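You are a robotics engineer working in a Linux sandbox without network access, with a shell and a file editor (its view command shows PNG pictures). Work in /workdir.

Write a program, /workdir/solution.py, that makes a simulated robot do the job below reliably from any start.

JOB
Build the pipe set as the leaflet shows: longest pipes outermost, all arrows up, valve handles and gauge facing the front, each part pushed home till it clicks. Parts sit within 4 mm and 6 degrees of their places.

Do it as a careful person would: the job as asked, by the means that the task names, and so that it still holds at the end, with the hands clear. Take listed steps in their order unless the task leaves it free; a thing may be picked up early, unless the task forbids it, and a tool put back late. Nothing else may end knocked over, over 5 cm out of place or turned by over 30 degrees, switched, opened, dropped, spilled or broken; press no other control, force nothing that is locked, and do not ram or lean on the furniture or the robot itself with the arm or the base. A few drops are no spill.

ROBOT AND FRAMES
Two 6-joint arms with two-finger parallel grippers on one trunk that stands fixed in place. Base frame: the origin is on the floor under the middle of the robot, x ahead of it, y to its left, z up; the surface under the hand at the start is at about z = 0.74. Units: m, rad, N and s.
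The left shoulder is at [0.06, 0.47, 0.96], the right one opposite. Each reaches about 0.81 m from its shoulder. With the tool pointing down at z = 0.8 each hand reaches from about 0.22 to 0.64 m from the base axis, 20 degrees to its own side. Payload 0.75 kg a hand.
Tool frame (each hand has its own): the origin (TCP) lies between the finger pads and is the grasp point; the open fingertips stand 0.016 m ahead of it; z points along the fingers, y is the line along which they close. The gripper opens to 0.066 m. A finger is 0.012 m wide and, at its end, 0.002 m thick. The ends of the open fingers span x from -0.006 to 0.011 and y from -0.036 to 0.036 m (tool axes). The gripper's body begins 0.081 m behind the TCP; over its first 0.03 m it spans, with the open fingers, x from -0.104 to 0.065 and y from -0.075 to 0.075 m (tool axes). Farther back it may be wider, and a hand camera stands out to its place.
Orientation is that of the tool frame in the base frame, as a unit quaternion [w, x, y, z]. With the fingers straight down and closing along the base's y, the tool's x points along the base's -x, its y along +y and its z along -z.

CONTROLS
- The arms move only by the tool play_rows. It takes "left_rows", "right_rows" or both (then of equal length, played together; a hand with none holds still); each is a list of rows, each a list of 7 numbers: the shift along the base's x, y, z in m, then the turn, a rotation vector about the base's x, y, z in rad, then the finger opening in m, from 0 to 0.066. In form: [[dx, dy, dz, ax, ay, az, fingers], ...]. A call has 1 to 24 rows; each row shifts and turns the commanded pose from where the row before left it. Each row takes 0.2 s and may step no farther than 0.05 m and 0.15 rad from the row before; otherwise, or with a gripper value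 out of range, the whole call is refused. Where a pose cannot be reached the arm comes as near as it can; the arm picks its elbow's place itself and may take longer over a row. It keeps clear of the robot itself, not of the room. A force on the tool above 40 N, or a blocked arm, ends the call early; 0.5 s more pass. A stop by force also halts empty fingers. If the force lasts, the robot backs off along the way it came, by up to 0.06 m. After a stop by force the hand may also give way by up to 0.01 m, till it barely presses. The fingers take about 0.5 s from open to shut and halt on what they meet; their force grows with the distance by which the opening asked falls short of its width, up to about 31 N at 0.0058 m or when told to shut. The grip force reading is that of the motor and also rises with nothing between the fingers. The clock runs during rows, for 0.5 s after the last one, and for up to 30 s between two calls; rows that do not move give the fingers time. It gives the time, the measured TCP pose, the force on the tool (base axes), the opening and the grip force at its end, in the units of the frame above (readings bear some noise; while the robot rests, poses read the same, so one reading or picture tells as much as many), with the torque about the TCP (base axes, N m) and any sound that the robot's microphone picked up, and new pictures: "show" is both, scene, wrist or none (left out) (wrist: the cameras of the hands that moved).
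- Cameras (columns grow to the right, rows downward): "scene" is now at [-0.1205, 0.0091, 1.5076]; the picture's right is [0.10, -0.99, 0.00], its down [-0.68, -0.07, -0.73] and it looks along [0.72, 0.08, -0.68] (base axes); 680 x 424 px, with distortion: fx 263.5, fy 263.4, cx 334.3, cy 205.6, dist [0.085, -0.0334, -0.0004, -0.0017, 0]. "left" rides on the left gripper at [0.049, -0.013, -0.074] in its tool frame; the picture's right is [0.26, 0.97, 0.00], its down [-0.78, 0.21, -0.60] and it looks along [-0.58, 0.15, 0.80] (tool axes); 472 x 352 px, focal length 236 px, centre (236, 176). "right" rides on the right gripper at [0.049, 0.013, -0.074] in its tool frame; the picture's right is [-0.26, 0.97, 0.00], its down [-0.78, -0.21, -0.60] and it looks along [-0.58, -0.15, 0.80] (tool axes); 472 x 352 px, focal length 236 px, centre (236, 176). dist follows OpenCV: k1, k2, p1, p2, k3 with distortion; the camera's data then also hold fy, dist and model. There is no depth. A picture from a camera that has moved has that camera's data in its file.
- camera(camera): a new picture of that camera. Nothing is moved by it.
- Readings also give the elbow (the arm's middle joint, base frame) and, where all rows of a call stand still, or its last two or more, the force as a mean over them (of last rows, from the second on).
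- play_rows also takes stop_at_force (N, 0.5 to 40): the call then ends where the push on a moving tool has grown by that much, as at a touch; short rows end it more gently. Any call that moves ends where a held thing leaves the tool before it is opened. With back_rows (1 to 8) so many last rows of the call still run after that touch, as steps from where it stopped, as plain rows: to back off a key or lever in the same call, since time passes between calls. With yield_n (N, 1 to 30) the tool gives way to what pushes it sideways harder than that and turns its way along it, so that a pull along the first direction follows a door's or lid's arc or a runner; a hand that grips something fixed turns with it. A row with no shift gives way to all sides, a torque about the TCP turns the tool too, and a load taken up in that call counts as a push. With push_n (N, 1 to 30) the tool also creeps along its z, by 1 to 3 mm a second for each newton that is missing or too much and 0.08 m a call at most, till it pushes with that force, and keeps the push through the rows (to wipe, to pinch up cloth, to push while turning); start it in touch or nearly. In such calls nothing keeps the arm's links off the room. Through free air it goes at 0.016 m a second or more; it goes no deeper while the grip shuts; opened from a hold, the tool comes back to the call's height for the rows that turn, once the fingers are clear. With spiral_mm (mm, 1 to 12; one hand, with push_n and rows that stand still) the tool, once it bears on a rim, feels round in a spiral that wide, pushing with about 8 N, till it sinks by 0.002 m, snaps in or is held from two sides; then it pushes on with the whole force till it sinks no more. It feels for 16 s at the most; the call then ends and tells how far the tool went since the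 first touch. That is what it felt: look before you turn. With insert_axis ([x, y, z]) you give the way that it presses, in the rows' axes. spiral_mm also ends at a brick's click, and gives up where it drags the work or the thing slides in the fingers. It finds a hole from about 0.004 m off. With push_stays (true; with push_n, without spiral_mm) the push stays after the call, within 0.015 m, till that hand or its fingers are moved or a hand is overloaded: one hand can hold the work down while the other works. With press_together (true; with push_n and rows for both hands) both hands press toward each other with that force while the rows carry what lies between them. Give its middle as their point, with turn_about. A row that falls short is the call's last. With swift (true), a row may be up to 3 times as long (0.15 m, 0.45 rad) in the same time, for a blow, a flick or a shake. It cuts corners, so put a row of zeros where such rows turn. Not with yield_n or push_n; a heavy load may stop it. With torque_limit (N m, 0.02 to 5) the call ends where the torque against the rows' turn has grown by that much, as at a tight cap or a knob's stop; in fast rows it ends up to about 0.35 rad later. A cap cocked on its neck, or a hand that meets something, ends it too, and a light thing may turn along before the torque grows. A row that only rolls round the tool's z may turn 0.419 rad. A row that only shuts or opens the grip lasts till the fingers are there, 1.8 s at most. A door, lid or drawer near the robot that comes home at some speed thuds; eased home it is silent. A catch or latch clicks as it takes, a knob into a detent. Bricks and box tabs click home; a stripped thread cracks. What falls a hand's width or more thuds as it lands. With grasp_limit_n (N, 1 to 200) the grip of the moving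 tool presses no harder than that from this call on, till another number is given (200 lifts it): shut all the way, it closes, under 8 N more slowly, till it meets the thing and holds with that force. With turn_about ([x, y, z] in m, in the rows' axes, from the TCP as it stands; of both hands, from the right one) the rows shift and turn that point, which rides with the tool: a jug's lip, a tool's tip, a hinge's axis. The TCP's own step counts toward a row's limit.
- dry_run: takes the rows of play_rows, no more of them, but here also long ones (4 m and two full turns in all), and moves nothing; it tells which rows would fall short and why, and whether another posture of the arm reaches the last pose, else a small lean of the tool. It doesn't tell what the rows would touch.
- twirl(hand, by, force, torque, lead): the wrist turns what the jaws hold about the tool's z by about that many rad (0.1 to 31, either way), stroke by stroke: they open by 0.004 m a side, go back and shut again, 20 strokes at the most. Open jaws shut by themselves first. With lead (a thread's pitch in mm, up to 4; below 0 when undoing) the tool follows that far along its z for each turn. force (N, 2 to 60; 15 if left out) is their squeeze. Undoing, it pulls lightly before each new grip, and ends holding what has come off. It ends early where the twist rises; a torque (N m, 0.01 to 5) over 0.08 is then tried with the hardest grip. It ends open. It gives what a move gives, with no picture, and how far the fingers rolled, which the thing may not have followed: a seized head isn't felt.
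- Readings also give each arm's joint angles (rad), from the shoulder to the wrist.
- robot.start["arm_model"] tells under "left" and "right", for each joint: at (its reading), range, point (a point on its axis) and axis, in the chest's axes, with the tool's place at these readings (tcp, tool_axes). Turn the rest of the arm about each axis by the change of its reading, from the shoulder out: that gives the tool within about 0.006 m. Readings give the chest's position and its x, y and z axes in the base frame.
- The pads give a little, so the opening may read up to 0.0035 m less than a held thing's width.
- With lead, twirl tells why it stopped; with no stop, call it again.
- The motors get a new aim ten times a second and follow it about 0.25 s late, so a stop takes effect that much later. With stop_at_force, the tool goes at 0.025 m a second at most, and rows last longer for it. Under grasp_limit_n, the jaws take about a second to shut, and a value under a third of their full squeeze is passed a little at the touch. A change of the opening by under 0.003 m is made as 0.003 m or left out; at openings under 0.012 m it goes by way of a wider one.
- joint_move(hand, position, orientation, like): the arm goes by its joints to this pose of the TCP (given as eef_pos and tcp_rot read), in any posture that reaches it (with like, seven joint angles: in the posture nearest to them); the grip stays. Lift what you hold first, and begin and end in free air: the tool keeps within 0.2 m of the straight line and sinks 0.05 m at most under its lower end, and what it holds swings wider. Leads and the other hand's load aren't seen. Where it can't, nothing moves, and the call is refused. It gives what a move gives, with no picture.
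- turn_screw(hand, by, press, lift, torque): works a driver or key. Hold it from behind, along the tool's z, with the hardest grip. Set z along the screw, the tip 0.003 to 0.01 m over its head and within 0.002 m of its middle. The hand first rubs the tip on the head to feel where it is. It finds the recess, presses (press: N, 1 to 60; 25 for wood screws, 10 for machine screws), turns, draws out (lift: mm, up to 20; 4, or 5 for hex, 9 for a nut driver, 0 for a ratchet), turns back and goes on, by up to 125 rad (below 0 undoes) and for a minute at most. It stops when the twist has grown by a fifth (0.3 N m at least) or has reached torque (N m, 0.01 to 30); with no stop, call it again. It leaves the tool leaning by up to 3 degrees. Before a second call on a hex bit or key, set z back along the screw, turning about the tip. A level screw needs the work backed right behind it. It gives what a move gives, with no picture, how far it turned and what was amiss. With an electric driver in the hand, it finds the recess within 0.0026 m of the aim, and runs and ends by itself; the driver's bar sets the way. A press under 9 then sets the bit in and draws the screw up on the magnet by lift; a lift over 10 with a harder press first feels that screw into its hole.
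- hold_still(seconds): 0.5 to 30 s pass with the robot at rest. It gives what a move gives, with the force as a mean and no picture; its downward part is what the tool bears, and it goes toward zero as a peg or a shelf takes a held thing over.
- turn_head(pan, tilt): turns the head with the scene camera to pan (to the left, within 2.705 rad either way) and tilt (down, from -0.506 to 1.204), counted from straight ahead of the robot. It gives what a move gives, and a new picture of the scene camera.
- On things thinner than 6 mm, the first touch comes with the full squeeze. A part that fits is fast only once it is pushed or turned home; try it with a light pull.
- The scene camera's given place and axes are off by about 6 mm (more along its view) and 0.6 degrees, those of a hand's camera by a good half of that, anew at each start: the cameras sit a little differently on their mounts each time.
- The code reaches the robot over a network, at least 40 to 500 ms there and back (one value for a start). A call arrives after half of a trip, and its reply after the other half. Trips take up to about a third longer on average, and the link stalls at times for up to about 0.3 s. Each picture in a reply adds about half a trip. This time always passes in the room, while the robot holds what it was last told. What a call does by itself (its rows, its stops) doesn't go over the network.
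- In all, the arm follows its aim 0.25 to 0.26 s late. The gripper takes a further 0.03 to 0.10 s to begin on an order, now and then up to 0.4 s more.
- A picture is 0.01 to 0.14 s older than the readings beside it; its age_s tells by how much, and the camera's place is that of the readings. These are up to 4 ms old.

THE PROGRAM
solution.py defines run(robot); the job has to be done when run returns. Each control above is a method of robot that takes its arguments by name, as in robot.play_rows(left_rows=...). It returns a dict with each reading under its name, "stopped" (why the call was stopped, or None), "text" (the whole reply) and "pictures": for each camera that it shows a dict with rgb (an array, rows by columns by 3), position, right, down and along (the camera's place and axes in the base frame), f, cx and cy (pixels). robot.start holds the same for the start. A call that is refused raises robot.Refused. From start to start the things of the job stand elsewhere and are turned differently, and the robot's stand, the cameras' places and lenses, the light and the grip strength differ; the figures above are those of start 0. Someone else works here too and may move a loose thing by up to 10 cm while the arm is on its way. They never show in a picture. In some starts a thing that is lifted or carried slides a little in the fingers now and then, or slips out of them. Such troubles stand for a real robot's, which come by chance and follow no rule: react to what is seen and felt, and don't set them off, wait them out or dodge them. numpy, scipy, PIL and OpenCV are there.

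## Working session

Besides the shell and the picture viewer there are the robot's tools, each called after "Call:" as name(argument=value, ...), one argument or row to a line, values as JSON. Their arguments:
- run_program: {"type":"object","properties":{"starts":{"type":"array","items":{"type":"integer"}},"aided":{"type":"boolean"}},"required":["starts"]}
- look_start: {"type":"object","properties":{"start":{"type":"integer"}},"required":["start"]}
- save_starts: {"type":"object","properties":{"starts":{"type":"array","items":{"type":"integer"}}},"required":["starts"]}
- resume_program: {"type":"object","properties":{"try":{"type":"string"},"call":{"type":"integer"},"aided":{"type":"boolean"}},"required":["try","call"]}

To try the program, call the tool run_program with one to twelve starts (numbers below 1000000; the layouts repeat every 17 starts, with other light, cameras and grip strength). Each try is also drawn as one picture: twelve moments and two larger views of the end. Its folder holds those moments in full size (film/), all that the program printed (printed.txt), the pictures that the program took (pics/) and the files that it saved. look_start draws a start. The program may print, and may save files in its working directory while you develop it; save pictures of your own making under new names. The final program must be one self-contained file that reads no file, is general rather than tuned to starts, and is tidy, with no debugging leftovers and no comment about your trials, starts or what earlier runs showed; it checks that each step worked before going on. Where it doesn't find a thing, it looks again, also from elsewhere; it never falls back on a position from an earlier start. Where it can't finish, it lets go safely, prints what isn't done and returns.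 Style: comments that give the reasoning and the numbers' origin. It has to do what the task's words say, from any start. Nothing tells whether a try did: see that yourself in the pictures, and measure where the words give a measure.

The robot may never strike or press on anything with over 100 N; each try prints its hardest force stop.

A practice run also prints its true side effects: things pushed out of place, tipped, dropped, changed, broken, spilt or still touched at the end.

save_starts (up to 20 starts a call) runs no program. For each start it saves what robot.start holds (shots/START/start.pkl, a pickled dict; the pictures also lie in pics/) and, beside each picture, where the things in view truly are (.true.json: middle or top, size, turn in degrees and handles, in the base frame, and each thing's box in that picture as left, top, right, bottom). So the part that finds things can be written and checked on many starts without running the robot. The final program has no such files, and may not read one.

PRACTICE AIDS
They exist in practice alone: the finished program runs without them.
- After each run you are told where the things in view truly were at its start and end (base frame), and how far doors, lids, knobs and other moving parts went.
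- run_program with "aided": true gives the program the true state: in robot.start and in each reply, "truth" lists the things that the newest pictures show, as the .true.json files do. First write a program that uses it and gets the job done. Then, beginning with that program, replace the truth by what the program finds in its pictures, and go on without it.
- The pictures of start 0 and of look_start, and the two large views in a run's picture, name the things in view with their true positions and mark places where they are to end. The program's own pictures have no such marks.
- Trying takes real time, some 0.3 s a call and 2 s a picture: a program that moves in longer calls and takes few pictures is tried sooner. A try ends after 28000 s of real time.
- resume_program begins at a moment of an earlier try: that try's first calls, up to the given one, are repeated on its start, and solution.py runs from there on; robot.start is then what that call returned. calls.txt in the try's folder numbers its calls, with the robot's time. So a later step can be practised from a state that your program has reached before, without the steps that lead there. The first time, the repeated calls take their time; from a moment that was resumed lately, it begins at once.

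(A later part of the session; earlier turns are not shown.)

```bash
cd /workdir; wc -l dev/s/*.py; cat dev/s/p3_arms.py
```

```text
   166 dev/s/p1_maths.py
   287 dev/s/p2_shapes.py
   219 dev/s/p3_arms.py
   180 dev/s/p4_views.py
   169 dev/s/p5_fit.py
   235 dev/s/p6_find.py
   144 dev/s/p7_space.py
   165 dev/s/p8_world.py
   243 dev/s/p9_grips.py
   474 dev/s/pa_work.py
    82 dev/s/pb_job.py
  2364 total
# ----------------------------------------------------------------------------------------------
# The arms. Paths are planned in true joint angles and sent as rows that make up for the joints'
# offsets, sag and friction.
# ----------------------------------------------------------------------------------------------

WIDE, EMPTY = 0.066, 0.005  # finger openings; no part is thinner than 13 mm
# Fitted to where the joints come to rest after moves in free air. A joint stops short of its aim
# by its sag and by its band of friction; the second rows are per N m of the arm's own weight on it.
# The bands are taken on the low side, so that corrections close in rather than swing.
SAG = np.array([(0, -3, -3.5, -1, -0.5, 0), (0, -2.4, -1.2, -12.5, -11.6, -8.9)]) * 1e-3
BAND = np.array([(4.2, 1.5, 6, 1.5, 1, 3), (0, 1.35, 0, 2, 0, 0)]) * 1e-3
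STIFFNESS = np.array([90, 205, 215, 40, 95, 20])  # N m / rad
# The most that is planned for one row: two thirds of the limits, which leaves room for the above.
ROW_SHIFT, ROW_TURN = 0.034, 0.11


class Trouble(Exception):
    """A step did not go as planned; the caller looks again and tries anew."""


def from_quaternion(q):
    return Rotation.from_quat(np.roll(q, -1)).as_matrix()


def twist_between(A, B):
    """Shift and turn, in base axes, that take pose A to pose B."""
    return np.concatenate([B[..., :3, 3] - A[..., :3, 3],
                           rotvec(B[..., :3, :3] @ np.swapaxes(A[..., :3, :3], -1, -2))], -1)


def lag(side, q, going=0):
    """How far each joint's aim must lie from q, for joints that are going up (1), down (-1) or neither."""
    origins, axes, T = chain(side, q)
    # Rough masses of the upper arm, the forearm and the hand, and how many joints bear each.
    lumps = ((0.8, origins[1:3].mean(0), 2), (0.7, origins[2:4].mean(0), 3), (0.9, apply(T, (-0.015, 0, -0.12)), 6))
    weight = sum((np.cross(at - origins, -9.8 * mass * Z) * axes).sum(1) * (np.arange(6) < n) for mass, at, n in lumps)
    return SAG[0] + SAG[1] * weight + going * (BAND[0] + BAND[1] * abs(weight))


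class Arm:
    def __init__(self, side, reply):
        self.side = side
        self.signs = np.array([-1, 1, 1, -1, 1, -1]) if side == "left" else np.ones(6)  # it reads mirrored
        self.errors = np.zeros(12)  # of the six joint readings, then of the camera's mount
        self.opening, self.held, self.palette = WIDE, None, Palette()
        self.release = WIDE  # the opening that lets go of what it holds
        self.fumbles = 0     # the troubles since it last took hold of something
        self.way_out = None  # while it is in a tight spot: the pose to which it backs off
        self.read(reply)
        picture = reply["pictures"][side]
        axes = rot(rotvec(np.column_stack([picture[k] for k in ("right", "down", "along")])))
        self.mount = inv(tool_pose(side, self.reading)) @ pose(picture["position"], axes)
        self.assume(self.reading + lag(side, self.q))

    def read(self, reply):
        q = np.delete(reply[self.side + "_joint angles"], 2) * self.signs
        T = pose(reply[self.side + "_eef_pos"], from_quaternion(reply[self.side + "_tcp_rot"]))
        # The angles are rounded to 1 mrad but the position to 0.1 mm, so that sharpens them.
        weight = 1 / np.repeat([1e-4, 1e-3, 5e-4], [3, 3, 6])
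        A = np.vstack([jacobian(self.side, q), np.eye(6)]) * weight[:, None]
        b = np.r_[twist_between(tool_pose(self.side, q), T), np.zeros(6)] * weight
        self.reading = q + np.linalg.lstsq(A, b, rcond=None)[0]
        self.force = np.array(reply.get(self.side + "_mean force", reply[self.side + "_ft_force"]))
        self.torque = np.array(reply[self.side + "_torque"])
        self.width = reply[self.side + "_gripper_width"]
        self.squeeze = reply[self.side + "_gripper_force"]  #D

    @property
    def q(self):
        return self.reading + self.errors[:6]

    @property
    def T(self):
        return tool_pose(self.side, self.q)

    def camera(self):
        """The camera's pose in the tool frame."""
        return moved(self.mount, self.errors[6:], self.mount[:3, 3])

    def assume(self, aim):
        """Take this as the motors' aim, from which the next rows count."""
        self.aim, self.bias, self.going = aim, np.zeros(6), np.zeros(6)

    def give(self, force, torque=(0, 0, 0), point=None):
        """How far the joints' aim must lie ahead for the tool to press that hard."""
        return jacobian(self.side, self.q, point).T @ np.r_[force, torque] / STIFFNESS

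    def rows_to(self, aim):
        n = 1
        while True:
            T = tool_pose(self.side, np.linspace(self.aim, aim, n + 1))
            steps = twist_between(T[:-1], T[1:])
            if norm(steps[:, :3]).max() < 0.049 and norm(steps[:, 3:]).max() < 0.148:
                self.aim = aim
                return [[*map(float, step), self.opening] for step in steps]
            n += 1

    def rows_along(self, path, loads=0):
        """Rows through the path's joint angles, each joint aimed ahead in the way that it is going."""
        rows, turned_at = [], self.q
        for q, load in zip(path, np.broadcast_to(loads, np.shape(path))):
            moves = abs(q - turned_at) > 0.7e-3
            self.going = np.where(moves, np.sign(q - turned_at), self.going)
            turned_at = np.where(moves, q, turned_at)
            rows += self.rows_to(q - self.errors[:6] + lag(self.side, q, self.going) + self.bias + load)
        return rows

    def learn(self, wanted):
        """Allow from now on for half of what a move in free air missed by."""
        self.bias = np.clip(self.bias + np.clip(0.5 * (wanted - self.q), -0.004, 0.004), -0.02, 0.02)

    def rest(self, n):
        return [[0, 0, 0, 0, 0, 0, self.opening]] * n

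    def line(self, *poses):
        """Joint angles along straight lines from here through the poses."""
        T = [self.T]
        for B in poses:
            A, step = T[-1], twist_between(T[-1], B)
            share = np.linspace(0, 1, int(norm(step[:3]) / 0.005) + 3)[1:, None]
            T += list(moved(A, share * step, A[:3, 3]))
        Q = joints_for(self.side, np.array(T))
        if leeway(Q[1:]).min() < min(leeway(self.q), 0) - 0.12 or abs(np.diff(Q, axis=0)).max() > 0.6:
            raise Trouble("the %s arm cannot reach along that line" % self.side)
        return Q


def paced(side, Q, row_shift=ROW_SHIFT):
    """One point of a finely divided joint path for each row, easing in and out."""
    T = tool_pose(side, Q)
    steps = twist_between(T[:-1], T[1:])
    rows = np.max([norm(steps[:, :3]) / row_shift, norm(steps[:, 3:]) / ROW_TURN,
                   abs(np.diff(Q, axis=0)).max(1) / 0.16], 0) + 1e-6
    done = np.r_[0, np.cumsum(rows)]
    n = int(np.ceil(done[-1])) + 2
    speed = np.minimum(np.minimum(np.arange(n), np.arange(n)[::-1]) + 1, 3)
    at = np.cumsum(speed) / speed.sum() * done[-1]
    return np.column_stack([np.interp(at, done, column) for column in Q.T])


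class Rig:
    """The robot, with the state of both arms."""

    def __init__(self, robot):
        self.robot = robot
        self.arms = [Arm(side, robot.start) for side in SHOULDER]
        self.clicked = False

    def other(self, arm):
        return self.arms[arm is self.arms[0]]

    def note(self, reply):
        for arm in self.arms:
            arm.read(reply)
        self.clicked |= any(sound in str(reply.get("heard")) for sound in ("snap", "click"))
        LOG('      heard', reply["heard"]) if reply.get("heard") else 0  #D
        return reply

    def play(self, rows, **options):
        """Play rows ({arm: rows}) in as few calls as may be."""
        n = max(map(len, rows.values()))
        for part in np.array_split(np.arange(n), -(-n // 24)):
            sent = {arm.side + "_rows": (r + arm.rest(n - len(r)))[part[0]:part[-1] + 1] for arm, r in rows.items()}
            try:
                reply = self.note(self.robot.play_rows(**sent, **options))
                problem = reply["stopped"] or "short" in reply["text"] and "a row fell short"
            except self.robot.Refused as refusal:
                problem = str(refusal)
            problem = problem or any(arm.held and arm.width < EMPTY for arm in self.arms) and "the part has slipped out"
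            if problem:
                # The motors' aim is not where the rows would have left it; their torques tell where it is.
                for arm in rows:
                    arm.assume(arm.reading + lag(arm.side, arm.q) - arm.give(arm.force, arm.torque))
                raise Trouble(problem)
        return reply

    def follow(self, paths):
        """Move through free air along paced paths ({arm: path})."""
        self.play({arm: arm.rows_along(path) + arm.rest(1) for arm, path in paths.items()})
        for arm, path in paths.items():
            arm.learn(path[-1])

    def straight(self, arm, *poses, speed=0.02):
        self.follow({arm: paced(arm.side, arm.line(*poses), speed)})

    def settle(self, arm, goal):
        """Small moves, till the tool is about as near to its goal as friction allows, or rests on something."""
        for _ in range(3):
            if arm.force[2] > 10:  # in free air, friction makes it read up to 7 N
                return self.relax(arm)
            if norm(goal[:3, 3] - arm.T[:3, 3]) < 1.2 * MM:
                return
            self.follow({arm: np.tile(arm.line(goal)[-1], (3, 1))})

    def relax(self, arm):
        """Aim the motors at where the joints are, so that the tool stops pressing."""
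        arm.going = np.zeros(6)
        self.play({arm: arm.rows_along([arm.q]) + arm.rest(1)})

    def set_opening(self, arm, opening):
        arm.opening = float(np.clip(opening, 0, WIDE))
        self.play({arm: arm.rest(2)})

    def jump(self, arm, q):
        """A joint move. Unlike rows it names a pose outright, so the aim is known exactly after it."""
        aim = q - arm.errors[:6] + lag(arm.side, q)
        T = tool_pose(arm.side, aim)
        try:
            self.note(self.robot.joint_move(
                hand=arm.side, position=T[:3, 3].tolist(), like=np.insert(aim * arm.signs, 2, 0).tolist(),
                orientation=np.roll(Rotation.from_matrix(T[:3, :3]).as_quat(), 1).tolist()))
            arm.assume(aim)
        except self.robot.Refused:
            self.follow({arm: paced(arm.side, np.linspace(arm.q, q, 20))})

    def pictures(self, *arms):
        """Views of these arms' cameras, all from the same moment."""
        reply = self.play({arm: arm.rest(1) for arm in arms}, show="wrist")
        return [View(reply["pictures"][arm.side], arm, self.other(arm)) for arm in arms]
```

```bash
cd /workdir; cat dev/s/pa_work.py | head -520
```

```text
# ----------------------------------------------------------------------------------------------
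# Picking up, setting down and pushing home.
# ----------------------------------------------------------------------------------------------

BACK = pose(-STAND_OFF * Z)
IN_HAND = leave([2.5, 1, 2.5], [3, 5, 3])  # the pads centre a part, but it may slide and swing between them
BETWEEN_ARMS = leave(3, 1.5)               # how far the two arms differ on where a thing is
NEAR = 4 * MM                              # the last gap between a part and what it goes in
# A fitting clicks at 15 to 24 N, and the joints' friction takes up some of each push.
PUSHES, HARDEST_PUSH = range(13, 42, 4), 31


def foot(part):
    return part.pose()[:3, 3]


def miss(part):
    """How far the part's foot is from home, and how it is turned, in the axes of its seat."""
    return twist_between(np.eye(4), inv(part.base.pose() @ part.seat) @ part.pose())


def tool_at(part, gap):
    """The pose of the holding hand that has the part so far above its home."""
    return part.base.pose() @ pose(gap * Z) @ part.seat @ inv(part.local)


def confirm(thing, tallies):
    """Make sure that a fit has found enough of the edges of a thing and of what sits in it."""
    tally = sum(tally for t, tally in tallies.items() if thing in t.lineage())
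    LOG('      support', thing.name, tally.round(), tally[0] / (tally[1] + 1))  #D
    if gone(tally):
        raise Trouble("the %s is not where it was" % thing.name)


class Hands(World):
    def refit(self, views, part, freedom):
        """Fit a part from where it is thought to be and from around there, and keep the best."""
        tried, before = [], part.local
        offsets = 2.4 * np.diag(freedom)[freedom >= leave(2, 4)]
        for offset in (np.zeros(6), *offsets, *-offsets):
            part.local = moved(before, offset, np.zeros(3))
            tallies = fit(views, {part: freedom}, self.scene, 10, slack=dict.fromkeys(views, 0))
            found, due = tallies[part]
            tried.append((found - 0.35 * due + 4 * (not offset.any()), part.local, tallies))
        _, part.local, tallies = max(tried, key=lambda t: t[0])
        LOG('    refit', (apply(part.local, part.middle) - apply(before, part.middle)) / MM, twist_between(before, part.local)[3:] / DEG, np.round([t[0] for t in tried]), tallies[part].round())  #D
        return tallies

    def inspect(self, part):
        """Look closely at a part that is not held: is it still there, and which way round is it?"""
        T = part.pose()
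        # From the side, so that its outline tells most, and with the handle or dial in view.
        views = self.look_at(apply(T, part.shape.points[::len(part.shape.points) // 40]), 0.09 + part.shape.radius, 2,
                             lambda d: np.exp(-2 * (d @ T[:3, 2]) ** 2) * (1.3 - part.front * d @ T[:3, 1]) * (d[:, 2] > 0.25))
        if views:
            best_twin(views, part, self.scene, 8)
            confirm(part, fit(views, {part: self.freedom(part, 2, 3)}, self.scene, 4))
            if angle_between(T[:3, :3].ravel(), part.pose()[:3, :3].ravel()) > 0.3:
                part.clues = None
            turn_right_way(views, part, self.scene)
            LOG('    inspect', len(views), (part.centre() - apply(T, part.middle)) / MM, twist_between(T, part.pose())[3:] / DEG)  #D

    def grasp(self, part, move, freedom):
        """Shut the fingers on a part that rests. A last picture from the hand itself takes out the arm's own error."""
        arm = move.arm
        confirm(part, self.refit(self.pictures(arm), part, freedom))
        goal = part.pose() @ move.grip
        arm.way_out, arm.release = goal @ BACK, move.opening
        self.straight(arm, goal @ pose(-0.03 * Z))
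        self.straight(arm, goal, speed=0.01)
        self.settle(arm, goal)
        LOG('      at', twist_between(arm.T, goal) / leave(1, 1), arm.force)  #D
        self.set_opening(arm, 0)
        LOG('      width', arm.width / MM, move.width / MM, arm.squeeze)  #D
        if abs(arm.width + 2 * MM - move.width) > 4 * MM:  # the pads give by about 2 mm
            raise Trouble("the fingers missed the " + part.name)
        arm.held, arm.fumbles, part.parent, part.local = part, 0, arm, inv(move.grip)

    def let_go(self, arm, parent, T):
        """Open the fingers and draw them back; the part is then in that thing, at that pose."""
        arm.held.attach(parent, T)
        arm.held, arm.way_out = None, arm.T @ BACK
        self.relax(arm)
        self.set_opening(arm, arm.release)
        self.back_off(arm)

    def back_off(self, arm):
        goal, arm.way_out = arm.way_out, None
        self.straight(arm, goal, speed=0.015)

    def look_in_hand(self, arm):
        self.refit(self.pictures(arm), arm.held, IN_HAND)

    def pick(self, part, move):
        arm = move.arm
        self.go(arm, joints_for(arm.side, move.place @ move.grip @ BACK), move.opening)
        self.grasp(part, move, self.freedom(part, 2, 1))
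        arm.way_out = pose(move.rise * Z) @ arm.T
        self.back_off(arm)
        self.look_in_hand(arm)

    def take_over(self, part, move):
        arm, giver = move.arm, self.other(move.arm)
        self.go(giver, joints_for(giver.side, move.place @ inv(part.local)))
        self.look_in_hand(giver)
        self.go(arm, joints_for(arm.side, part.pose() @ move.grip @ BACK), move.opening, park=False)
        local = part.local
        part.attach(self.table)  # for the taker it is a thing that rests in the air
        try:
            self.grasp(part, move, BETWEEN_ARMS)
        except Trouble:
            part.parent, part.local = giver, local
            raise
        arm.way_out = None
        self.let_go(giver, arm, part.pose())
        self.look_in_hand(arm)

    def set_down(self, part, move):
        arm, part.local = move.arm, inv(move.grip)
        self.go(arm, joints_for(arm.side, pose(LIFT * Z) @ move.place @ move.grip))
        self.look_in_hand(arm)
        goal = move.place @ inv(part.local)
        arm.way_out = arm.T
        self.straight(arm, pose(0.01 * Z) @ goal)
        self.straight(arm, pose(-4 * MM * Z) @ goal, speed=0.004)  # the soft joints make a touch of that
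        LOG('    set down', twist_between(arm.T, goal) / leave(1, 1), arm.force)  #D
        self.let_go(arm, self.table, move.place)

    def watch(self, arm, part):
        """Bring the other hand's camera to see the joint from another side. Gives the arms that look."""
        other, T = self.other(arm), part.pose()
        points = apply(T, np.vstack([part.shape.points[::len(part.shape.points) // 12],
                                     *(8 * MM * ring(1, 1) + z * Z for z in (0, -HOVER, -HOVER - 0.015))]))
        own = unit((apply(arm.T, arm.camera()[:3, 3]) - foot(part)) * [1, 1, 0])
        descent = joints_for(arm.side, pose(-np.linspace(0, part.travel + HOVER, 3)[:, None] * Z) @ arm.T)

        def liking(d):
            across = 1.05 - (unit(d * [1, 1, 0]) @ own) ** 2
            return across * np.exp(-((d[:, 2] - 0.3) / 0.45) ** 2) * (1.6 - part.front * d @ T[:3, 1])

        q, seen = self.viewpoint(other, points, 0.13, liking, descent)
        LOG('    watch', seen)  #D
        if seen < 0.3:
            return [arm]
        self.go(other, q, park=False)
        return [arm, other]

    def measure(self, views, part, freedom, board_shift):
        """Fit the part and what it goes in. The first camera is taken as right, so its arm's error drops out."""
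        board = part.base.lineage()[-2]
        free = {part: freedom, part.base: leave(0.4, 0.5), board: leave([1, 1, 0.7], [0.1, 0.1, 0.25]) * board_shift}
        before = {t: t.local for t in free}  #D
        tallies = fit(views, free, self.scene, 10, slack=dict(zip(views, (0, leave(2.5, 0.4)))))
        LOG('    measure', *[(np.r_[apply(t.local, t.middle) - apply(b, t.middle), twist_between(b, t.local)[3:]] / leave(1, 1), round(support(tallies[t]), 2)) for t, b in before.items()])  #D
        confirm(board, tallies)
        return tallies

    def line_up(self, arms, part):
        """From hovering over the seat, come down to a small gap, in line with it."""
        views = self.pictures(*arms)
        self.refit(views[:1], part, IN_HAND)
        self.measure(views, part, IN_HAND, 3)
        confirm(part, self.refit(views, part, IN_HAND))
        turn_right_way(views, part, self.scene)
        LOG('    miss', miss(part) / leave(1, 1))  #D
        if norm(miss(part)[3:]) > 25 * DEG:
            raise Trouble("the %s is held another way than planned" % part.name)
        for _ in range(4):
            # Coming down to the gap leaves the joints' friction as it will be on the way in.
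            self.straight(arms[0], tool_at(part, part.travel + 0.012), tool_at(part, part.travel + NEAR), speed=0.005)
            self.measure(self.pictures(*arms), part, IN_HAND, 1.5)
            LOG('    miss', miss(part) / leave(1, 1))  #D
            if norm(miss(part)[:2]) < 1.1 * MM and norm(miss(part)[3:]) < 1.5 * DEG:
                break

    def lower(self, arm, part):
        """Go down by stages. A socket's rim is met at once and a cover's lip 12 mm later, so check after each."""
        def down_to(gap):
            self.play({arm: arm.rows_along(paced(arm.side, arm.line(tool_at(part, gap)), 0.005))})
            LOG('    down', round(gap / MM), miss(part) / leave(1, 1), arm.force)  #D
            return miss(part)[2]

        for aim, needed in part.travel - np.array([(9, 4), (22, 16)]) * MM:
            if down_to(aim) > needed:
                # Widening circles with a light touch let it slip in.
                circles = spin(2, np.arange(24) * 50 * DEG)[..., 0] * np.linspace(1, 4, 24)[:, None] - 4 * Z
                self.play({arm: arm.rows_along(joints_for(arm.side, pose(circles * MM) @ tool_at(part, miss(part)[2])))})
                LOG('    wiggled', miss(part) / leave(1, 1), arm.force)  #D
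                if down_to(aim) > needed:
                    raise Trouble("the %s caught on the rim" % part.name)
        down_to(0)

    def push(self, arm, part):
        """Push straight down, harder each time, till the click. Well beyond home it is the pads that slide."""
        home = joints_for(arm.side, tool_at(part, 0))
        for force in PUSHES:
            if self.clicked or norm(arm.force) > HARDEST_PUSH or miss(part)[2] < -7 * MM:
                break
            self.play({arm: arm.rows_along([home] * 3, arm.give(-force * Z, point=foot(part)))})
            LOG('    push', force, miss(part) / leave(1, 1), arm.force)  #D
        if not self.clicked:
            raise Trouble("the %s did not click" % part.name)

    def seat(self, part, move):
        arm, part.local = move.arm, inv(move.grip)
        self.go(arm, joints_for(arm.side, tool_at(part, part.travel + HOVER)))
        arms = self.watch(arm, part)
        arm.way_out = arm.T
        self.line_up(arms, part)
        self.clicked = False
        try:
            self.lower(arm, part)
            self.push(arm, part)
        except Trouble:
            if not self.clicked:  # once it has clicked it is fast, and pulling at it would lift the board
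                raise
        self.let_go(arm, part.base, part.base.pose() @ part.seat)
        self.measure(self.pictures(*arms), part, leave([1, 1, 3], [2, 2, 4]), 3)
        part.off = miss(part)
        LOG('    check', miss(part) / leave(1, 1))  #D

    def recover(self):
        """Find out what the hands still hold, and get them out of tight spots."""
        for arm in self.arms:
            if arm.held and arm.width < EMPTY:
                part, arm.held, self.focus = arm.held, None, arm.held.centre()
                part.parent, part.local = self.table, None
        for arm in self.arms:
            if not arm.held and arm.opening == 0:
                self.set_opening(arm, max(arm.release, arm.width + 0.012))
            if arm.way_out is not None:
                self.back_off(arm)


# ----------------------------------------------------------------------------------------------
# Deciding what to do next.
# ----------------------------------------------------------------------------------------------

HARD = 2.8           # a pick that costs more has little room for the hand, or is at the end of the arm's reach
SOCKET_REACH = 0.68  # farther from a shoulder, the hand must be too level to hold a cover taken from the table
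SLIDE = leave([200, 200, 0], [0, 0, 25])


class Fitter(Hands):
    def __init__(self, robot):
        self.board, holders, self.parts = pipe_set()
        super().__init__(robot, [self.board, *holders, *self.parts])
        self.unsure = False  # whether the scene has to be looked at again before going on
        self.cleared = []    # the pairs of a part and a neighbour that has been moved for its sake
        self.board_steps = 0

    @property
    def loose(self):
        return [part for part in self.parts if part.parent is self.table and part.local is not None]

    @contextmanager
    def supposing(self, places):
        """For the time being, have things in other places: {thing: (parent, pose there)}."""
        before = {thing: (thing.parent, thing.local) for thing in places}
        try:
            for thing, place in places.items():
                thing.parent, thing.local = place
            yield
        finally:
            for thing, place in before.items():
                thing.parent, thing.local = place

    def free_spots(self, part):
        """Places on the near side of the table with room for a part and a hand, well spread."""
        points = np.vstack([self.strange, *(apply(t.pose(), t.shape.points[::3]) for t in self.scene if t is not part)])
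        grid = np.mgrid[0.27:0.48:0.02, -0.45:0.45:0.02].reshape(2, -1).T
        gap = tree_of(points[:, :2]).query(grid)[0] - norm(part.shape.points[:, :2]).max()
        worth, spots = np.where(gap > 0.02, np.minimum(gap, 0.07) - 0.08 * abs(grid[:, 1]) + 1, 0), []
        while worth.any() and len(spots) < 10:
            spots.append(np.r_[grid[worth.argmax()], 0])
            worth[norm(grid - spots[-1][:2]) < 0.08] = 0
        return spots

    def rise(self, part):
        """How far a part must be lifted to come free; one that has dropped onto its seat has the farthest to go."""
        on_seat = norm(miss(part)[:2]) < 0.01 and abs(miss(part)[2]) < part.travel
        return max(LIFT, on_seat * (part.travel + HOVER - miss(part)[2]))

    def next_move(self, part, aside, daring=0):
        # Straight to its seat if that is easy; else by way of standing it up; else by way of laying it down, too.
        turns = spin(2, TURNS[::3])
        stages = [([], 0), (turns if part.front else turns[:1], 0), (turns @ spin(0, np.resize([-1, 1], 8) * np.pi / 2), 0)]
        if part.parent in self.arms:  # whatever the grip, fingers that point down can let go just over the table
            stages.append((tool_axes(TURNS[::3], 0) @ part.local[:3, :3], 0.012))
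        for brush in np.array([0, 2, 4, 6]) * MM:
            spaces = [self.space(arm, [part], [], brush) for arm in self.arms]
            rests = [part.pose(), part.base.pose() @ part.seat]
            for ways, gap in stages[aside:]:
                for spot, R in itertools.product(self.free_spots(part) if len(ways) else [], ways):
                    rests.append(self.table.local @ pose(spot + Z * (gap - (part.shape.points @ R[2]).min()), R))
                rises = np.r_[self.rise(part), part.travel + HOVER, [LIFT] * (len(rests) - 2)]
                planner = Planner(spaces, part, np.array(rests), rises, daring)
                if not planner.holder and np.isinf(planner.picking_cost()):
                    break
                move = planner.best_move(aside)
                if move.cost < (np.inf if len(ways) else SET_DOWN_COST + 3):
                    LOG('    brush', brush / MM) if brush else 0  #D
                    return move
        raise Trouble("neither hand can take the %s to its place" % part.name)

    def difficulty(self, part, without=(), margin=0):
        """What it costs to pick the part up, were those things not there; up to twice what counts as hard."""
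        spaces = [self.space(arm, [part, *without], [], -margin) for arm in self.arms]
        return min(Planner(spaces, part, np.array([part.pose()] * 2), np.array([LIFT] * 2)).picking_cost(), 2 * HARD)

    def in_the_way(self, part):
        """A loose neighbour that makes it hard to pick the part up, and is itself easier to take."""
        cost = self.difficulty(part)
        for other in sorted(self.loose, key=lambda p: norm(p.centre() - part.centre()))[1:4] if cost > HARD else ():
            if (part, other) not in self.cleared and max(self.difficulty(part, [other]), self.difficulty(other)) < cost - 1:
                self.cleared.append((part, other))
                return other

    def better_board_place(self):
        """Where the board should go if a socket is out of reach or it bars the way to a part.

        Gives that pose, or None if it may stay, and the loose parts that are in its way.
        """
        board, now = self.board, self.board.pose()
        barred = [part for part in self.loose if self.difficulty(part, self.loose) > 1.8 * HARD
                  and self.difficulty(part, [*self.loose, board]) < 1.8 * HARD]
        twists = np.vstack([np.zeros(6), RNG.uniform(-1, 1, (4000, 6)) * RNG.uniform(0, 1, (4000, 1)) * SLIDE])
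        places = moved(now, twists, now[:3, 3])
        sockets = apply(places, [part.seat[:3, 3] for part in self.parts if part.base is board])
        reach = np.min([norm((sockets - shoulder)[..., :2]) for shoulder in SHOULDER.values()], 0).max(1)
        if not barred and reach[0] < SOCKET_REACH + 0.01:
            return None, []
        others = {t: apply(t.pose(), t.shape.points) for t in self.scene if board not in t.lineage()} | {None: self.strange}
        outlines = [p[thinned(p * [1, 1, 0], 8 * MM)] for p in others.values()]

        def gaps(twist):
            """The gap between the board, moved by that much, and each other thing, seen from above."""
            back = inv(moved(now, twist, now[:3, 3]))
            return np.array([(abs(apply(back, p)[:, :2]) - BOARD_HALF).max(1).min(initial=1) for p in outlines])

        least, tried = np.minimum(gaps(twists[0]) - MM, 8 * MM), []
        costs = 100 * np.maximum(reach - SOCKET_REACH, 0) + norm(twists * [8, 8, 0, 0, 0, 2])
        for k in np.argsort(costs + bool(barred) * RNG.uniform(0, 3, len(costs)) * (costs > costs[0])):
            sweep = np.array([gaps(share * twists[k]) for share in (0.25, 0.5, 0.75, 1)])
            struck = (sweep < least).any(0)
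            in_way = list(itertools.compress(others, struck))
            if set(in_way) <= set(self.loose) - set(barred):
                with self.supposing({board: (None, places[k])}):
                    picks = sum(self.difficulty(part, self.loose, 6 * MM) for part in barred)  # it won't land exactly
                tried.append((costs[k] + picks + np.exp(-sweep[-1, ~struck] / 0.015).sum() + len(in_way), k, in_way))
            if len(tried) > 80:
                break
        _, k, in_way = min(tried)
        LOG('  board', [p.name for p in barred], reach[0], np.array([t[0] for t in sorted(tried)[:4]]), twists[k] / leave(1, 1), reach[k], [p.name for p in in_way])  #D
        return places[k] if k else None, in_way

    def slide_board(self, goal):
        """Draw the board over the table by one of its inner sockets."""
        board, self.focus = self.board, self.board.centre()
        spaces = [self.space(arm, [board], []) for arm in self.arms]
        move = Planner(spaces, board, np.array([board.pose(), goal, goal]), np.zeros(3)).best_move(aside=True)
        if np.isinf(move.cost):
            raise Trouble("neither hand can slide the board")
        arm = move.arm
        LOG('BOARD slide', arm.side, move.cost)  #D
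        self.go(arm, joints_for(arm.side, move.place @ move.grip @ BACK), move.opening)
        self.grasp(board, move, RESTING)
        try:
            self.straight(arm, goal @ move.grip, speed=0.008)
            LOG('    slid', twist_between(arm.T, goal @ move.grip) / leave(1, 1), arm.force)  #D
        finally:
            self.let_go(arm, self.table, board.pose())
        self.unsure, self.focus = True, board.centre()

    def put_straight(self):
        """Undo what the last fit bent to suit one arm."""
        T = self.board.local
        self.board.local = pose(T[:3, 3] * [1, 1, 0], spin(2, np.arctan2(T[1, 0], T[0, 0])))
        for done in (part for part in self.parts if part.parent is part.base):
            done.local = done.seat

    def persist(self, step, *details):
        """Repeat a step till it tells that it is done. It is given the number of troubles that it has had."""
        troubles = 0
        for _ in range(30):
            try:
                if self.board.local is not None:
                    self.put_straight()
                CHECK(self)  #D
                if self.unsure and self.scene:
                    self.recover()
                    self.search(self.focus)
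                self.unsure = False
                if step(troubles, *details):
                    return
            except Trouble as trouble:
                LOG('TROUBLE', trouble)  #D
                self.unsure, troubles = True, troubles + 1
                for arm in self.arms:
                    arm.fumbles += 1
                if troubles > 7:
                    raise
                print("Looking again: %s." % trouble)
        raise Trouble("the work goes round in circles")

    def begin(self, troubles):
        """Survey the table; what is not found then is searched for."""
        if not self.scene:
            self.take_in(self.survey())
        self.unsure = len(self.scene) < len(self.things)
        return not self.unsure

    def place_board(self, troubles):
        """One step of bringing the board to where it leaves room and is within reach. After six it stays as it is."""
        goal, in_way = self.better_board_place()
        self.board_steps += 1
        if goal is None or self.board_steps > 6:
            return True
        for part in in_way:
            self.persist(self.advance, part, True)
        if not in_way:
            self.slide_board(goal)
        return False

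    def sort_out(self):
        """Before anything is built, see to it that each part can be taken when its turn comes."""
        # Of two covers of one colour, the one nearer to the outer pipe goes there.
        for inner, outer in itertools.combinations(self.parts, 2):
            if inner.shape is outer.shape:
                with self.supposing({outer.base: (self.board, outer.base.seat)}):
                    if norm(inner.centre() - outer.base.centre()) < norm(outer.centre() - outer.base.centre()):
                        inner.local, outer.local = outer.local, inner.local
        for k, part in enumerate(self.parts):
            with self.supposing({done: (done.base, done.seat) for done in self.parts[:k]}):
                later = self.difficulty(part, self.loose)
            if later > HARD and self.difficulty(part, self.loose) < later - 0.5:
                self.persist(self.advance, part, True)

    def advance(self, troubles, part, aside=False):
        """One move of a part towards its seat, or aside to a free spot. Tells whether it has got there."""
        if part.parent is part.base:
            return True
        if part.parent is self.table:
            self.focus = part.centre()
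            self.inspect(part)
            neighbour = not aside and self.in_the_way(part)
            if neighbour:
                self.persist(self.advance, neighbour, True)
                return False
        # A grip that has failed twice is given up: the part is set down and taken anew.
        move = self.next_move(part, aside or part.parent in self.arms and part.parent.fumbles == 2, 0.4 * troubles)
        T = move.place @ move.grip  #D
        LOG(part.name.upper(), 'ASIDE' * aside, move.kind, move.arm.side, move.cost, 'pitch', round(np.degrees(np.arctan2(-T[2, 0], -T[2, 2]))), 'at', apply(move.grip, [.003, 0, .004]) / MM, 'q', joints_for(move.arm.side, T))  #D
        self.focus = move.place[:3, 3]
        getattr(self, move.kind)(part, move)
        return aside and move.kind == "set_down"

    def build(self):
        self.persist(self.begin)
        self.persist(self.place_board)
        self.sort_out()
        for part in self.parts:
            self.persist(self.advance, part)

    def withdraw(self):
        """Put down what is still held, and take both hands away from the work."""
        for _ in range(5):
            with suppress(Trouble):
                self.recover()
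                for arm in self.arms:
                    if arm.held:
                        self.set_down(arm.held, self.next_move(arm.held, aside=True))
                    self.park(arm)
                return
```

```bash
cd /workdir; cat dev/s/p1_maths.py dev/s/p7_space.py; cat dev/t27.py; cat dev/lg.sh
```

```text
"""Builds the push-fit pipe set of the leaflet with two soft arms and their hand cameras.

1. Both hands look over the table. The pictures calibrate the arms and show where everything is.
2. If the board bars the way to a part, or its sockets are out of reach, it is drawn aside.
3. Each part, in the leaflet's order, is looked at closely, picked up, passed to the other hand or
   set down where its grip has to change, lined up under both cameras and pushed till it clicks.
4. After any trouble the hands back off, the place is looked at again and the step is planned anew.
"""
import itertools
from contextlib import contextmanager, suppress
from dataclasses import dataclass
from functools import cached_property

import cv2
import numpy as np
from scipy.ndimage import binary_erosion
from scipy.sparse.csgraph import dijkstra
from scipy.spatial import ConvexHull, cKDTree
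from scipy.spatial.transform import Rotation

# ----------------------------------------------------------------------------------------------
# Poses. A pose is a 4 x 4 matrix; the helpers also take stacks of them. Units: m, rad, N.
# ----------------------------------------------------------------------------------------------

MM, DEG = 1e-3, np.pi / 180
X, Y, Z = np.eye(3)
RNG = np.random.default_rng(0)
LOG = CHECK = lambda *a: None  #D


def norm(v):
    return np.linalg.norm(v, axis=-1)


def unit(v):
    return v / (norm(v)[..., None] + 1e-12)


def rot(v):
    """Rotation vector to matrix."""
    v = np.asarray(v, float)
    return Rotation.from_rotvec(v.reshape(-1, 3)).as_matrix().reshape(v.shape + (3,))


def rotvec(R):
    return Rotation.from_matrix(R.reshape(-1, 3, 3)).as_rotvec().reshape(R.shape[:-1])


def spin(axis, angle):
    """Rotation about the coordinate axis number 0, 1 or 2."""
    R = np.zeros(np.shape(angle) + (3, 3))
    j, k = (axis + 1) % 3, (axis + 2) % 3
    R[..., axis, axis] = 1
    R[..., j, j] = R[..., k, k] = np.cos(angle)
    R[..., k, j] = np.sin(angle)
    R[..., j, k] = -R[..., k, j]
    return R


def along(axis):
    """A rotation that takes z to the given direction."""
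    z = unit(np.asarray(axis, float))
    x = unit(np.cross(Y if abs(z[1]) < 0.9 else Z, z))
    return np.column_stack([x, np.cross(z, x), z])


def pose(p=(0, 0, 0), R=np.eye(3)):
    T = np.zeros(np.broadcast_shapes(np.shape(p)[:-1], np.shape(R)[:-2]) + (4, 4))
    T[..., :3, :3], T[..., :3, 3], T[..., 3, 3] = R, p, 1
    return T


def inv(T):
    R = np.swapaxes(T[..., :3, :3], -1, -2)
    return pose(-(R @ T[..., :3, 3:])[..., 0], R)


def apply(T, points):
    """Points of a frame in its parent frame; a stack of poses gives a stack of point sets."""
    points = np.asarray(points)
    shift = T[..., None, :3, 3] if points.ndim > 1 else T[..., :3, 3]
    return points @ np.swapaxes(T[..., :3, :3], -1, -2) + shift


def moved(T, twist, pivot):
    """T shifted by twist[:3] and turned by twist[3:] about the pivot, all in the parent frame."""
    R = rot(twist[..., 3:])
    return pose(pivot + twist[..., :3] - (R @ pivot[..., None])[..., 0], R) @ T


def angle_between(a, b):
    return np.arccos(np.clip((unit(a) * unit(b)).sum(-1), -1, 1))


def turn_between(a, b):
    """The least turn, as a rotation vector, that takes direction a to b."""
    return unit(np.cross(a, b)) * angle_between(a, b)[..., None]


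def thinned(points, gap):
    """Indices that keep one point in each cube of that size."""
    return np.unique(np.floor(points / gap).astype(int) @ [1, 1 << 20, 1 << 40], return_index=True)[1]


# ----------------------------------------------------------------------------------------------
# Kinematics. The lengths and ranges are those of robot.start["arm_model"]. Joints: waist,
# shoulder, elbow, forearm roll, wrist pitch, hand roll.
# ----------------------------------------------------------------------------------------------

SHOULDER = {"left": np.array([0.06, 0.47, 0.96]), "right": np.array([0.06, -0.47, 0.96])}
UPPER_ARM, FOREARM, HAND = np.array([0.06, 0, 0.3]), 0.3, 0.1997
FLANGE_TO_TOOL = spin(1, np.pi / 2)
# Rows are Cartesian, and the arm tracks them badly with a straight wrist or elbow. So the wrist
# pitch stays on its positive side and the elbow a little bent.
Q_LOW = np.array([-1.7, -1.5, 0.42, -2.9, 0.30, -2.9])
Q_HIGH = np.array([1.7, 1.23, 2.95, 2.9, 2.10, 2.9])


def chain(side, q):
    """A point on each joint's axis, the axes, and the tool pose."""
    q = np.moveaxis(np.asarray(q), -1, 0)
    R, frames = np.eye(3), []
    for axis, angle in zip((2, 1, 1, 0, 1, 0), (q[0], q[1], q[2] - np.pi / 2, q[3], q[4], q[5])):
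        R = R @ spin(axis, angle)
        frames.append((R, R[..., axis]))
    elbow = SHOULDER[side] + frames[1][0] @ UPPER_ARM
    wrist = elbow + FOREARM * frames[3][1]
    shoulder = np.broadcast_to(SHOULDER[side], elbow.shape)
    return (np.stack([shoulder, shoulder, elbow, wrist, wrist, wrist], -2),
            np.stack([axis for _, axis in frames], -2),
            pose(wrist + HAND * R[..., 0], R @ FLANGE_TO_TOOL))


def tool_pose(side, q):
    return chain(side, q)[2]


def jacobian(side, q, point=None):
    """How a point of the tool (the TCP if none is given) shifts and turns with each joint."""
    origins, axes, T = chain(side, q)
    lever = (T[:3, 3] if point is None else point) - origins
    return np.hstack([np.cross(axes, lever), axes]).T


def joints_for(side, T):
    """Inverse kinematics, elbow up. Beyond reach the elbow comes out straight, so out of range."""
    R = T[..., :3, :3] @ FLANGE_TO_TOOL.T
    w = T[..., :3, 3] - HAND * R[..., 0] - SHOULDER[side]
    a, b, d = norm(UPPER_ARM), FOREARM, norm(w)
    waist = np.arctan2(w[..., 1], w[..., 0])
    lean = np.arccos(w[..., 2] / d) - np.arccos(np.clip((a * a + d * d - b * b) / (2 * a * d), -1, 1))
    shoulder = lean - np.arctan2(UPPER_ARM[0], UPPER_ARM[2])
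    elbow = lean + np.arccos(np.clip((d * d - a * a - b * b) / (2 * a * b), -1, 1)) - shoulder
    M = np.swapaxes(spin(2, waist) @ spin(1, shoulder + elbow - np.pi / 2), -1, -2) @ R
    return np.stack([waist, shoulder, elbow, np.arctan2(M[..., 1, 0], -M[..., 2, 0]),
                     np.arccos(np.clip(M[..., 0, 0], -1, 1)), np.arctan2(M[..., 0, 1], M[..., 0, 2])], -1)


def leeway(q):
    """How far the nearest joint is from the end of its range; below 0 the pose is out of reach."""
    return np.minimum(q - Q_LOW, Q_HIGH - q).min(-1)


def tool_axes(azimuth, pitch):
    """Fingers leaning from straight down by pitch towards the azimuth, closing level, camera below."""
    return spin(2, azimuth) @ spin(1, np.pi - np.asarray(pitch))
# ----------------------------------------------------------------------------------------------
# Keeping clear. Obstacles are points on surfaces; the arm that moves is a set of balls.
# ----------------------------------------------------------------------------------------------

PLATFORM_X, PLATFORM_Z = 0.18, 0.83  # the front and the top of the robot's own stand
LINK_RADIUS, BODY_MARGIN = 0.04, 4 * MM
HAND_SKIN, FINGER_SKIN, LINK_SKIN = (s.points[thinned(s.points, gap * MM)] for s, gap in (
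    (Shape(HAND_SOLIDS), 8), (Shape(FINGERS[1]), 3), (Shape(LINK), 15)))


def hand_skin(opening):
    finger = FINGER_SKIN + Y * opening / 2
    return np.vstack([HAND_SKIN, finger, finger * [1, -1, 1]])


def arm_skin(side, q, opening):
    links = [apply(T, LINK_SKIN) for _, T in robot_solids(side, q, opening)[3:]]
    return np.vstack([apply(tool_pose(side, q), hand_skin(opening)), *links])


def hand_balls(T, opening):
    """The balls of the hand's body and of its fingers, each as (centres, radii), for a stack of poses."""
    finger = FINGER_BALLS[:, :3] + np.reshape(opening, (-1, 1, 1)) * Y / 2
    return [(apply(T, BODY_BALLS[:, :3]), BODY_BALLS[:, 3] + BODY_MARGIN),
            (apply(T, np.concatenate([finger, finger * [1, -1, 1]], 1)), np.tile(FINGER_BALLS[:, 3], 2))]


def tree_of(points):
    return cKDTree(points, leafsize=32, balanced_tree=False)


def room_among(tree, groups, room):
    """Cut down room, one number for each pose, to the gap between its balls and the tree's points."""
    room = room + np.zeros(len(groups[0][0]))
    for centres, radii in groups:
        left = room > -5 * MM  # those that are hopeless already need no more work
        if left.any():
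            gaps = tree.query(centres[left], distance_upper_bound=np.max(radii) + room.max())[0] - radii
            room[left] = np.minimum(room[left], gaps.min(1))
    return room


def strange_obstacles(views, table, scene):
    """Points on whatever else stands behind and beside the work: the leaflet, walls, other kits.

    They stand where the pictures show neither table nor a known thing, and reach as high as
    no picture sees past them.
    """
    evidence, step = Evidence(views, table, scene), 0.015
    cells = np.mgrid[0.2:0.95:step, -0.85:0.85:step, TABLE_Z + 0.004:1.15:step].transpose(1, 2, 3, 0)
    clear, strange = np.zeros((2, *cells.shape[:3]), bool)
    for k, (seen, shown) in enumerate(zip(evidence.seen, evidence.shown)):
        at, visible = evidence.look_up(k, cells)
        bare = cv2.erode(((seen == TABLE) | (seen == shown) & (shown == WOOD)).astype(np.uint8), np.ones((2, 2))) > 0
        clear |= visible & bare[at]
        strange |= visible & ~bare[at] & np.isin(shown[at], (TABLE, OTHER))
    # Near the robot, what is not table is the floor beyond its edge.
    outskirts = (cells[..., 0, 0] > 0.45) | (abs(cells[..., 0, 1]) > 0.57) & (cells[..., 0, 0] > 0.29)
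    ground = cv2.morphologyEx((strange[..., 0] & ~clear[..., 0] & outskirts).astype(np.uint8), cv2.MORPH_OPEN, np.ones((3, 3)))
    solid = np.logical_and.accumulate(~clear, 2) & (cv2.dilate(ground, np.ones((2, 2)))[..., None] > 0)
    return cells[solid & ~binary_erosion(solid, border_value=1)]


class Space:
    """All that one arm has to keep clear of. Where nothing else helps, the margins to things shrink by brush."""

    def __init__(self, arm, points, table, brush):
        self.arm, self.tree, self.table, self.brush = arm, tree_of(points), table, brush

    def room(self, Q, opening, load=None, enough=12 * MM):
        """The least gap round the arm, and round the points of its load (tool axes), in each posture."""
        joints, _, T = chain(self.arm.side, Q)
        links = np.concatenate([np.linspace(joints[:, k], joints[:, k + 1], 7, axis=1)[:, 1:] for k in (1, 2)], 1)
        groups = [*hand_balls(T, opening), (links, LINK_RADIUS)]
        if load is not None:
            groups.append((apply(T, load), 2 * MM))
        # The hand can fold back onto its own arm; the last stretch of the forearm is meant to be near it.
        body, radii = groups[0]
        room = np.minimum(enough, (norm(body[:, ::3, None] - links[:, None, :-2]) - radii[::3, None]).min((1, 2)))
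        for centres, radii in groups:
            height = (centres - self.table[:3, 3]) @ self.table[:3, 2] + 2 * MM  # brushing the table does no harm
            platform = np.maximum(centres[..., 0] - PLATFORM_X, centres[..., 2] - PLATFORM_Z)
            room = np.minimum(room, (np.minimum(height, platform) - radii).min(1))
        return room_among(self.tree, [(centres, radii - self.brush) for centres, radii in groups], room)

    def route(self, goal, opening, load=None):
        """A paced path from here to the goal: the roomiest that is found, and the slower the tighter it is."""
        for room in np.array([25, 16, 10, 6, 3]) * MM:
            way = self.waypoints(goal, opening, load, room)
            if way is not None:
                return np.vstack([paced(self.arm.side, np.linspace(a, b, 20), 9 * MM + room) for a, b in zip(way, way[1:])])
        raise Trouble("there is no clear way for the %s arm" % self.arm.side)

    def waypoints(self, goal, opening, load, room):
        """Postures from here to the goal, such that straight joint moves between them keep that room.

        The shortest way through random postures is checked leg by leg, and legs that fail are struck off.
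        """
        side, ends = self.arm.side, np.array([self.arm.q, goal])
        T, end_room = tool_pose(side, ends), self.room(ends, opening, load, room)

        def spare(Q):
            """The room beyond what is needed. Near both ends it may be as tight as it is there."""
            away = np.array([norm(apply(tool_pose(side, Q), HAND_CORNERS) - apply(end, HAND_CORNERS)).max(1) for end in T])
            needed = np.minimum((end_room[:, None] - 1.5 * MM + 4 * room * away).min(0), room - 1e-6)
            return self.room(Q, opening, load, room) - needed

        # From either end: up, back along the fingers, towards the shoulder and a little to any side.
        near = T[RNG.integers(2, size=200)]
        ways = [1.2 * Z, -near[:, :3, 2], unit(SHOULDER[side] - near[:, :3, 3]), 0.5 * RNG.normal(size=(200, 3))]
        near[:, :3, 3] += sum(way * RNG.uniform(0, 0.55, (200, 1)) ** 3 for way in ways)
        nodes = joints_for(side, near)
        nodes[120:, 3:] = ends[0, 3:] + RNG.uniform(size=(80, 3)) * (ends[1, 3:] - ends[0, 3:])
        nodes[170:, :3] = posture(self.arm, 0.33, 0.37, 1.08, 0, 0)[:3] + RNG.normal(0, (0.5, 0.25, 0.25), (30, 3))
        nodes = nodes[leeway(nodes) > 0]
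        nodes = np.vstack([ends, nodes[spare(nodes) >= 0]])
        lengths = norm((nodes[:, None] - nodes) * JOINT_LEVERS) + 1e-9
        costs, passed = lengths + 0.03, set()
        for _ in range(80):
            before = dijkstra(costs, indices=1, return_predecessors=True)[1]
            if before[0] < 0:
                break
            way = [0]
            while way[-1] != 1:
                way.append(before[way[-1]])
            for a, b in set(zip(way, way[1:])) - passed:
                Q = np.linspace(nodes[a], nodes[b], int(lengths[a, b] / 0.012) + 5)
                gaps = spare(Q)
                if gaps.min() < 0:
                    # Other legs that pass near the worst posture are likely to fail as well, so they are tried later.
                    off = (nodes - Q[gaps.argmin()]) * JOINT_LEVERS
                    squares = (off ** 2).sum(1)[:, None]
                    ahead = (squares - off @ off.T) / lengths
                    nearest = np.clip(ahead, 0, lengths)
                    costs += 0.2 * np.exp(-(squares - 2 * ahead * nearest + nearest ** 2) / 0.08 ** 2)
                    costs[a, b] = costs[b, a] = np.inf
                    break
                passed.add((a, b))
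            else:
                return nodes[way]


HAND_CORNERS = np.array([(0, 0, 16), (-122, 0, -96), (63, 0, -70), (0, 76, -72), (0, -76, -72)]) * MM
JOINT_LEVERS = np.array([0.6, 0.6, 0.45, 0.2, 0.2, 0.13])  # about how far the hand moves for a radian of each joint
"""t27.py run ck last: joint errors, bias and going at each call"""
from rp import *
np.set_printoptions(precision=1)
import importlib
run,ck,last=sys.argv[1],int(sys.argv[2]),int(sys.argv[3])
src=open(f'/workdir/runs/{run}/solution.py').read().split("\nimport sys;sys.path")[0]
import types;old=types.ModuleType('old');sys.modules['old']=old;exec(src,vars(old))
d='/workdir/runs/'+run;R=Replay(hook.readlog(d),ck,last);w=old.Fitter(R);hook.restore(w,vars(old),f'{d}/ck{ck}.pkl')
ra=old.Arm.rows_along;note=old.Rig.note;want={}
def rows_along(a,path,loads=0):
    want[a]=np.array(path)[-1];return ra(a,path,loads)
old.Arm.rows_along=rows_along
def note1(w,r):
    note(w,r)
    for a,q in want.items():
        print(R.n,a.side[0],'err',(a.q-q)*1000,'mm',twist_between(tool_pose(a.side,q),a.T)[:3]*1000,'bias',a.bias*1000,'go',a.going.astype(int),'aim-read',(a.aim-a.reading)*1000,'F',a.force)
    want.clear();return r
old.Rig.note=note1
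try: hook.go_on(w)
except Done: pass
#!/bin/bash
# lg.sh run from to [regex]
awk -v a=$2 -v b=$3 '$1>=a && $1<=b' /workdir/runs/$1/log.txt | grep -E "${4:-.}" | sed 's/np.float64//g;s/array//g;s/  */ /g;s/COLLET COVER ON THE/COVER/;s/collet cover on the/cover/' | cut -c1-${W:-170}
```

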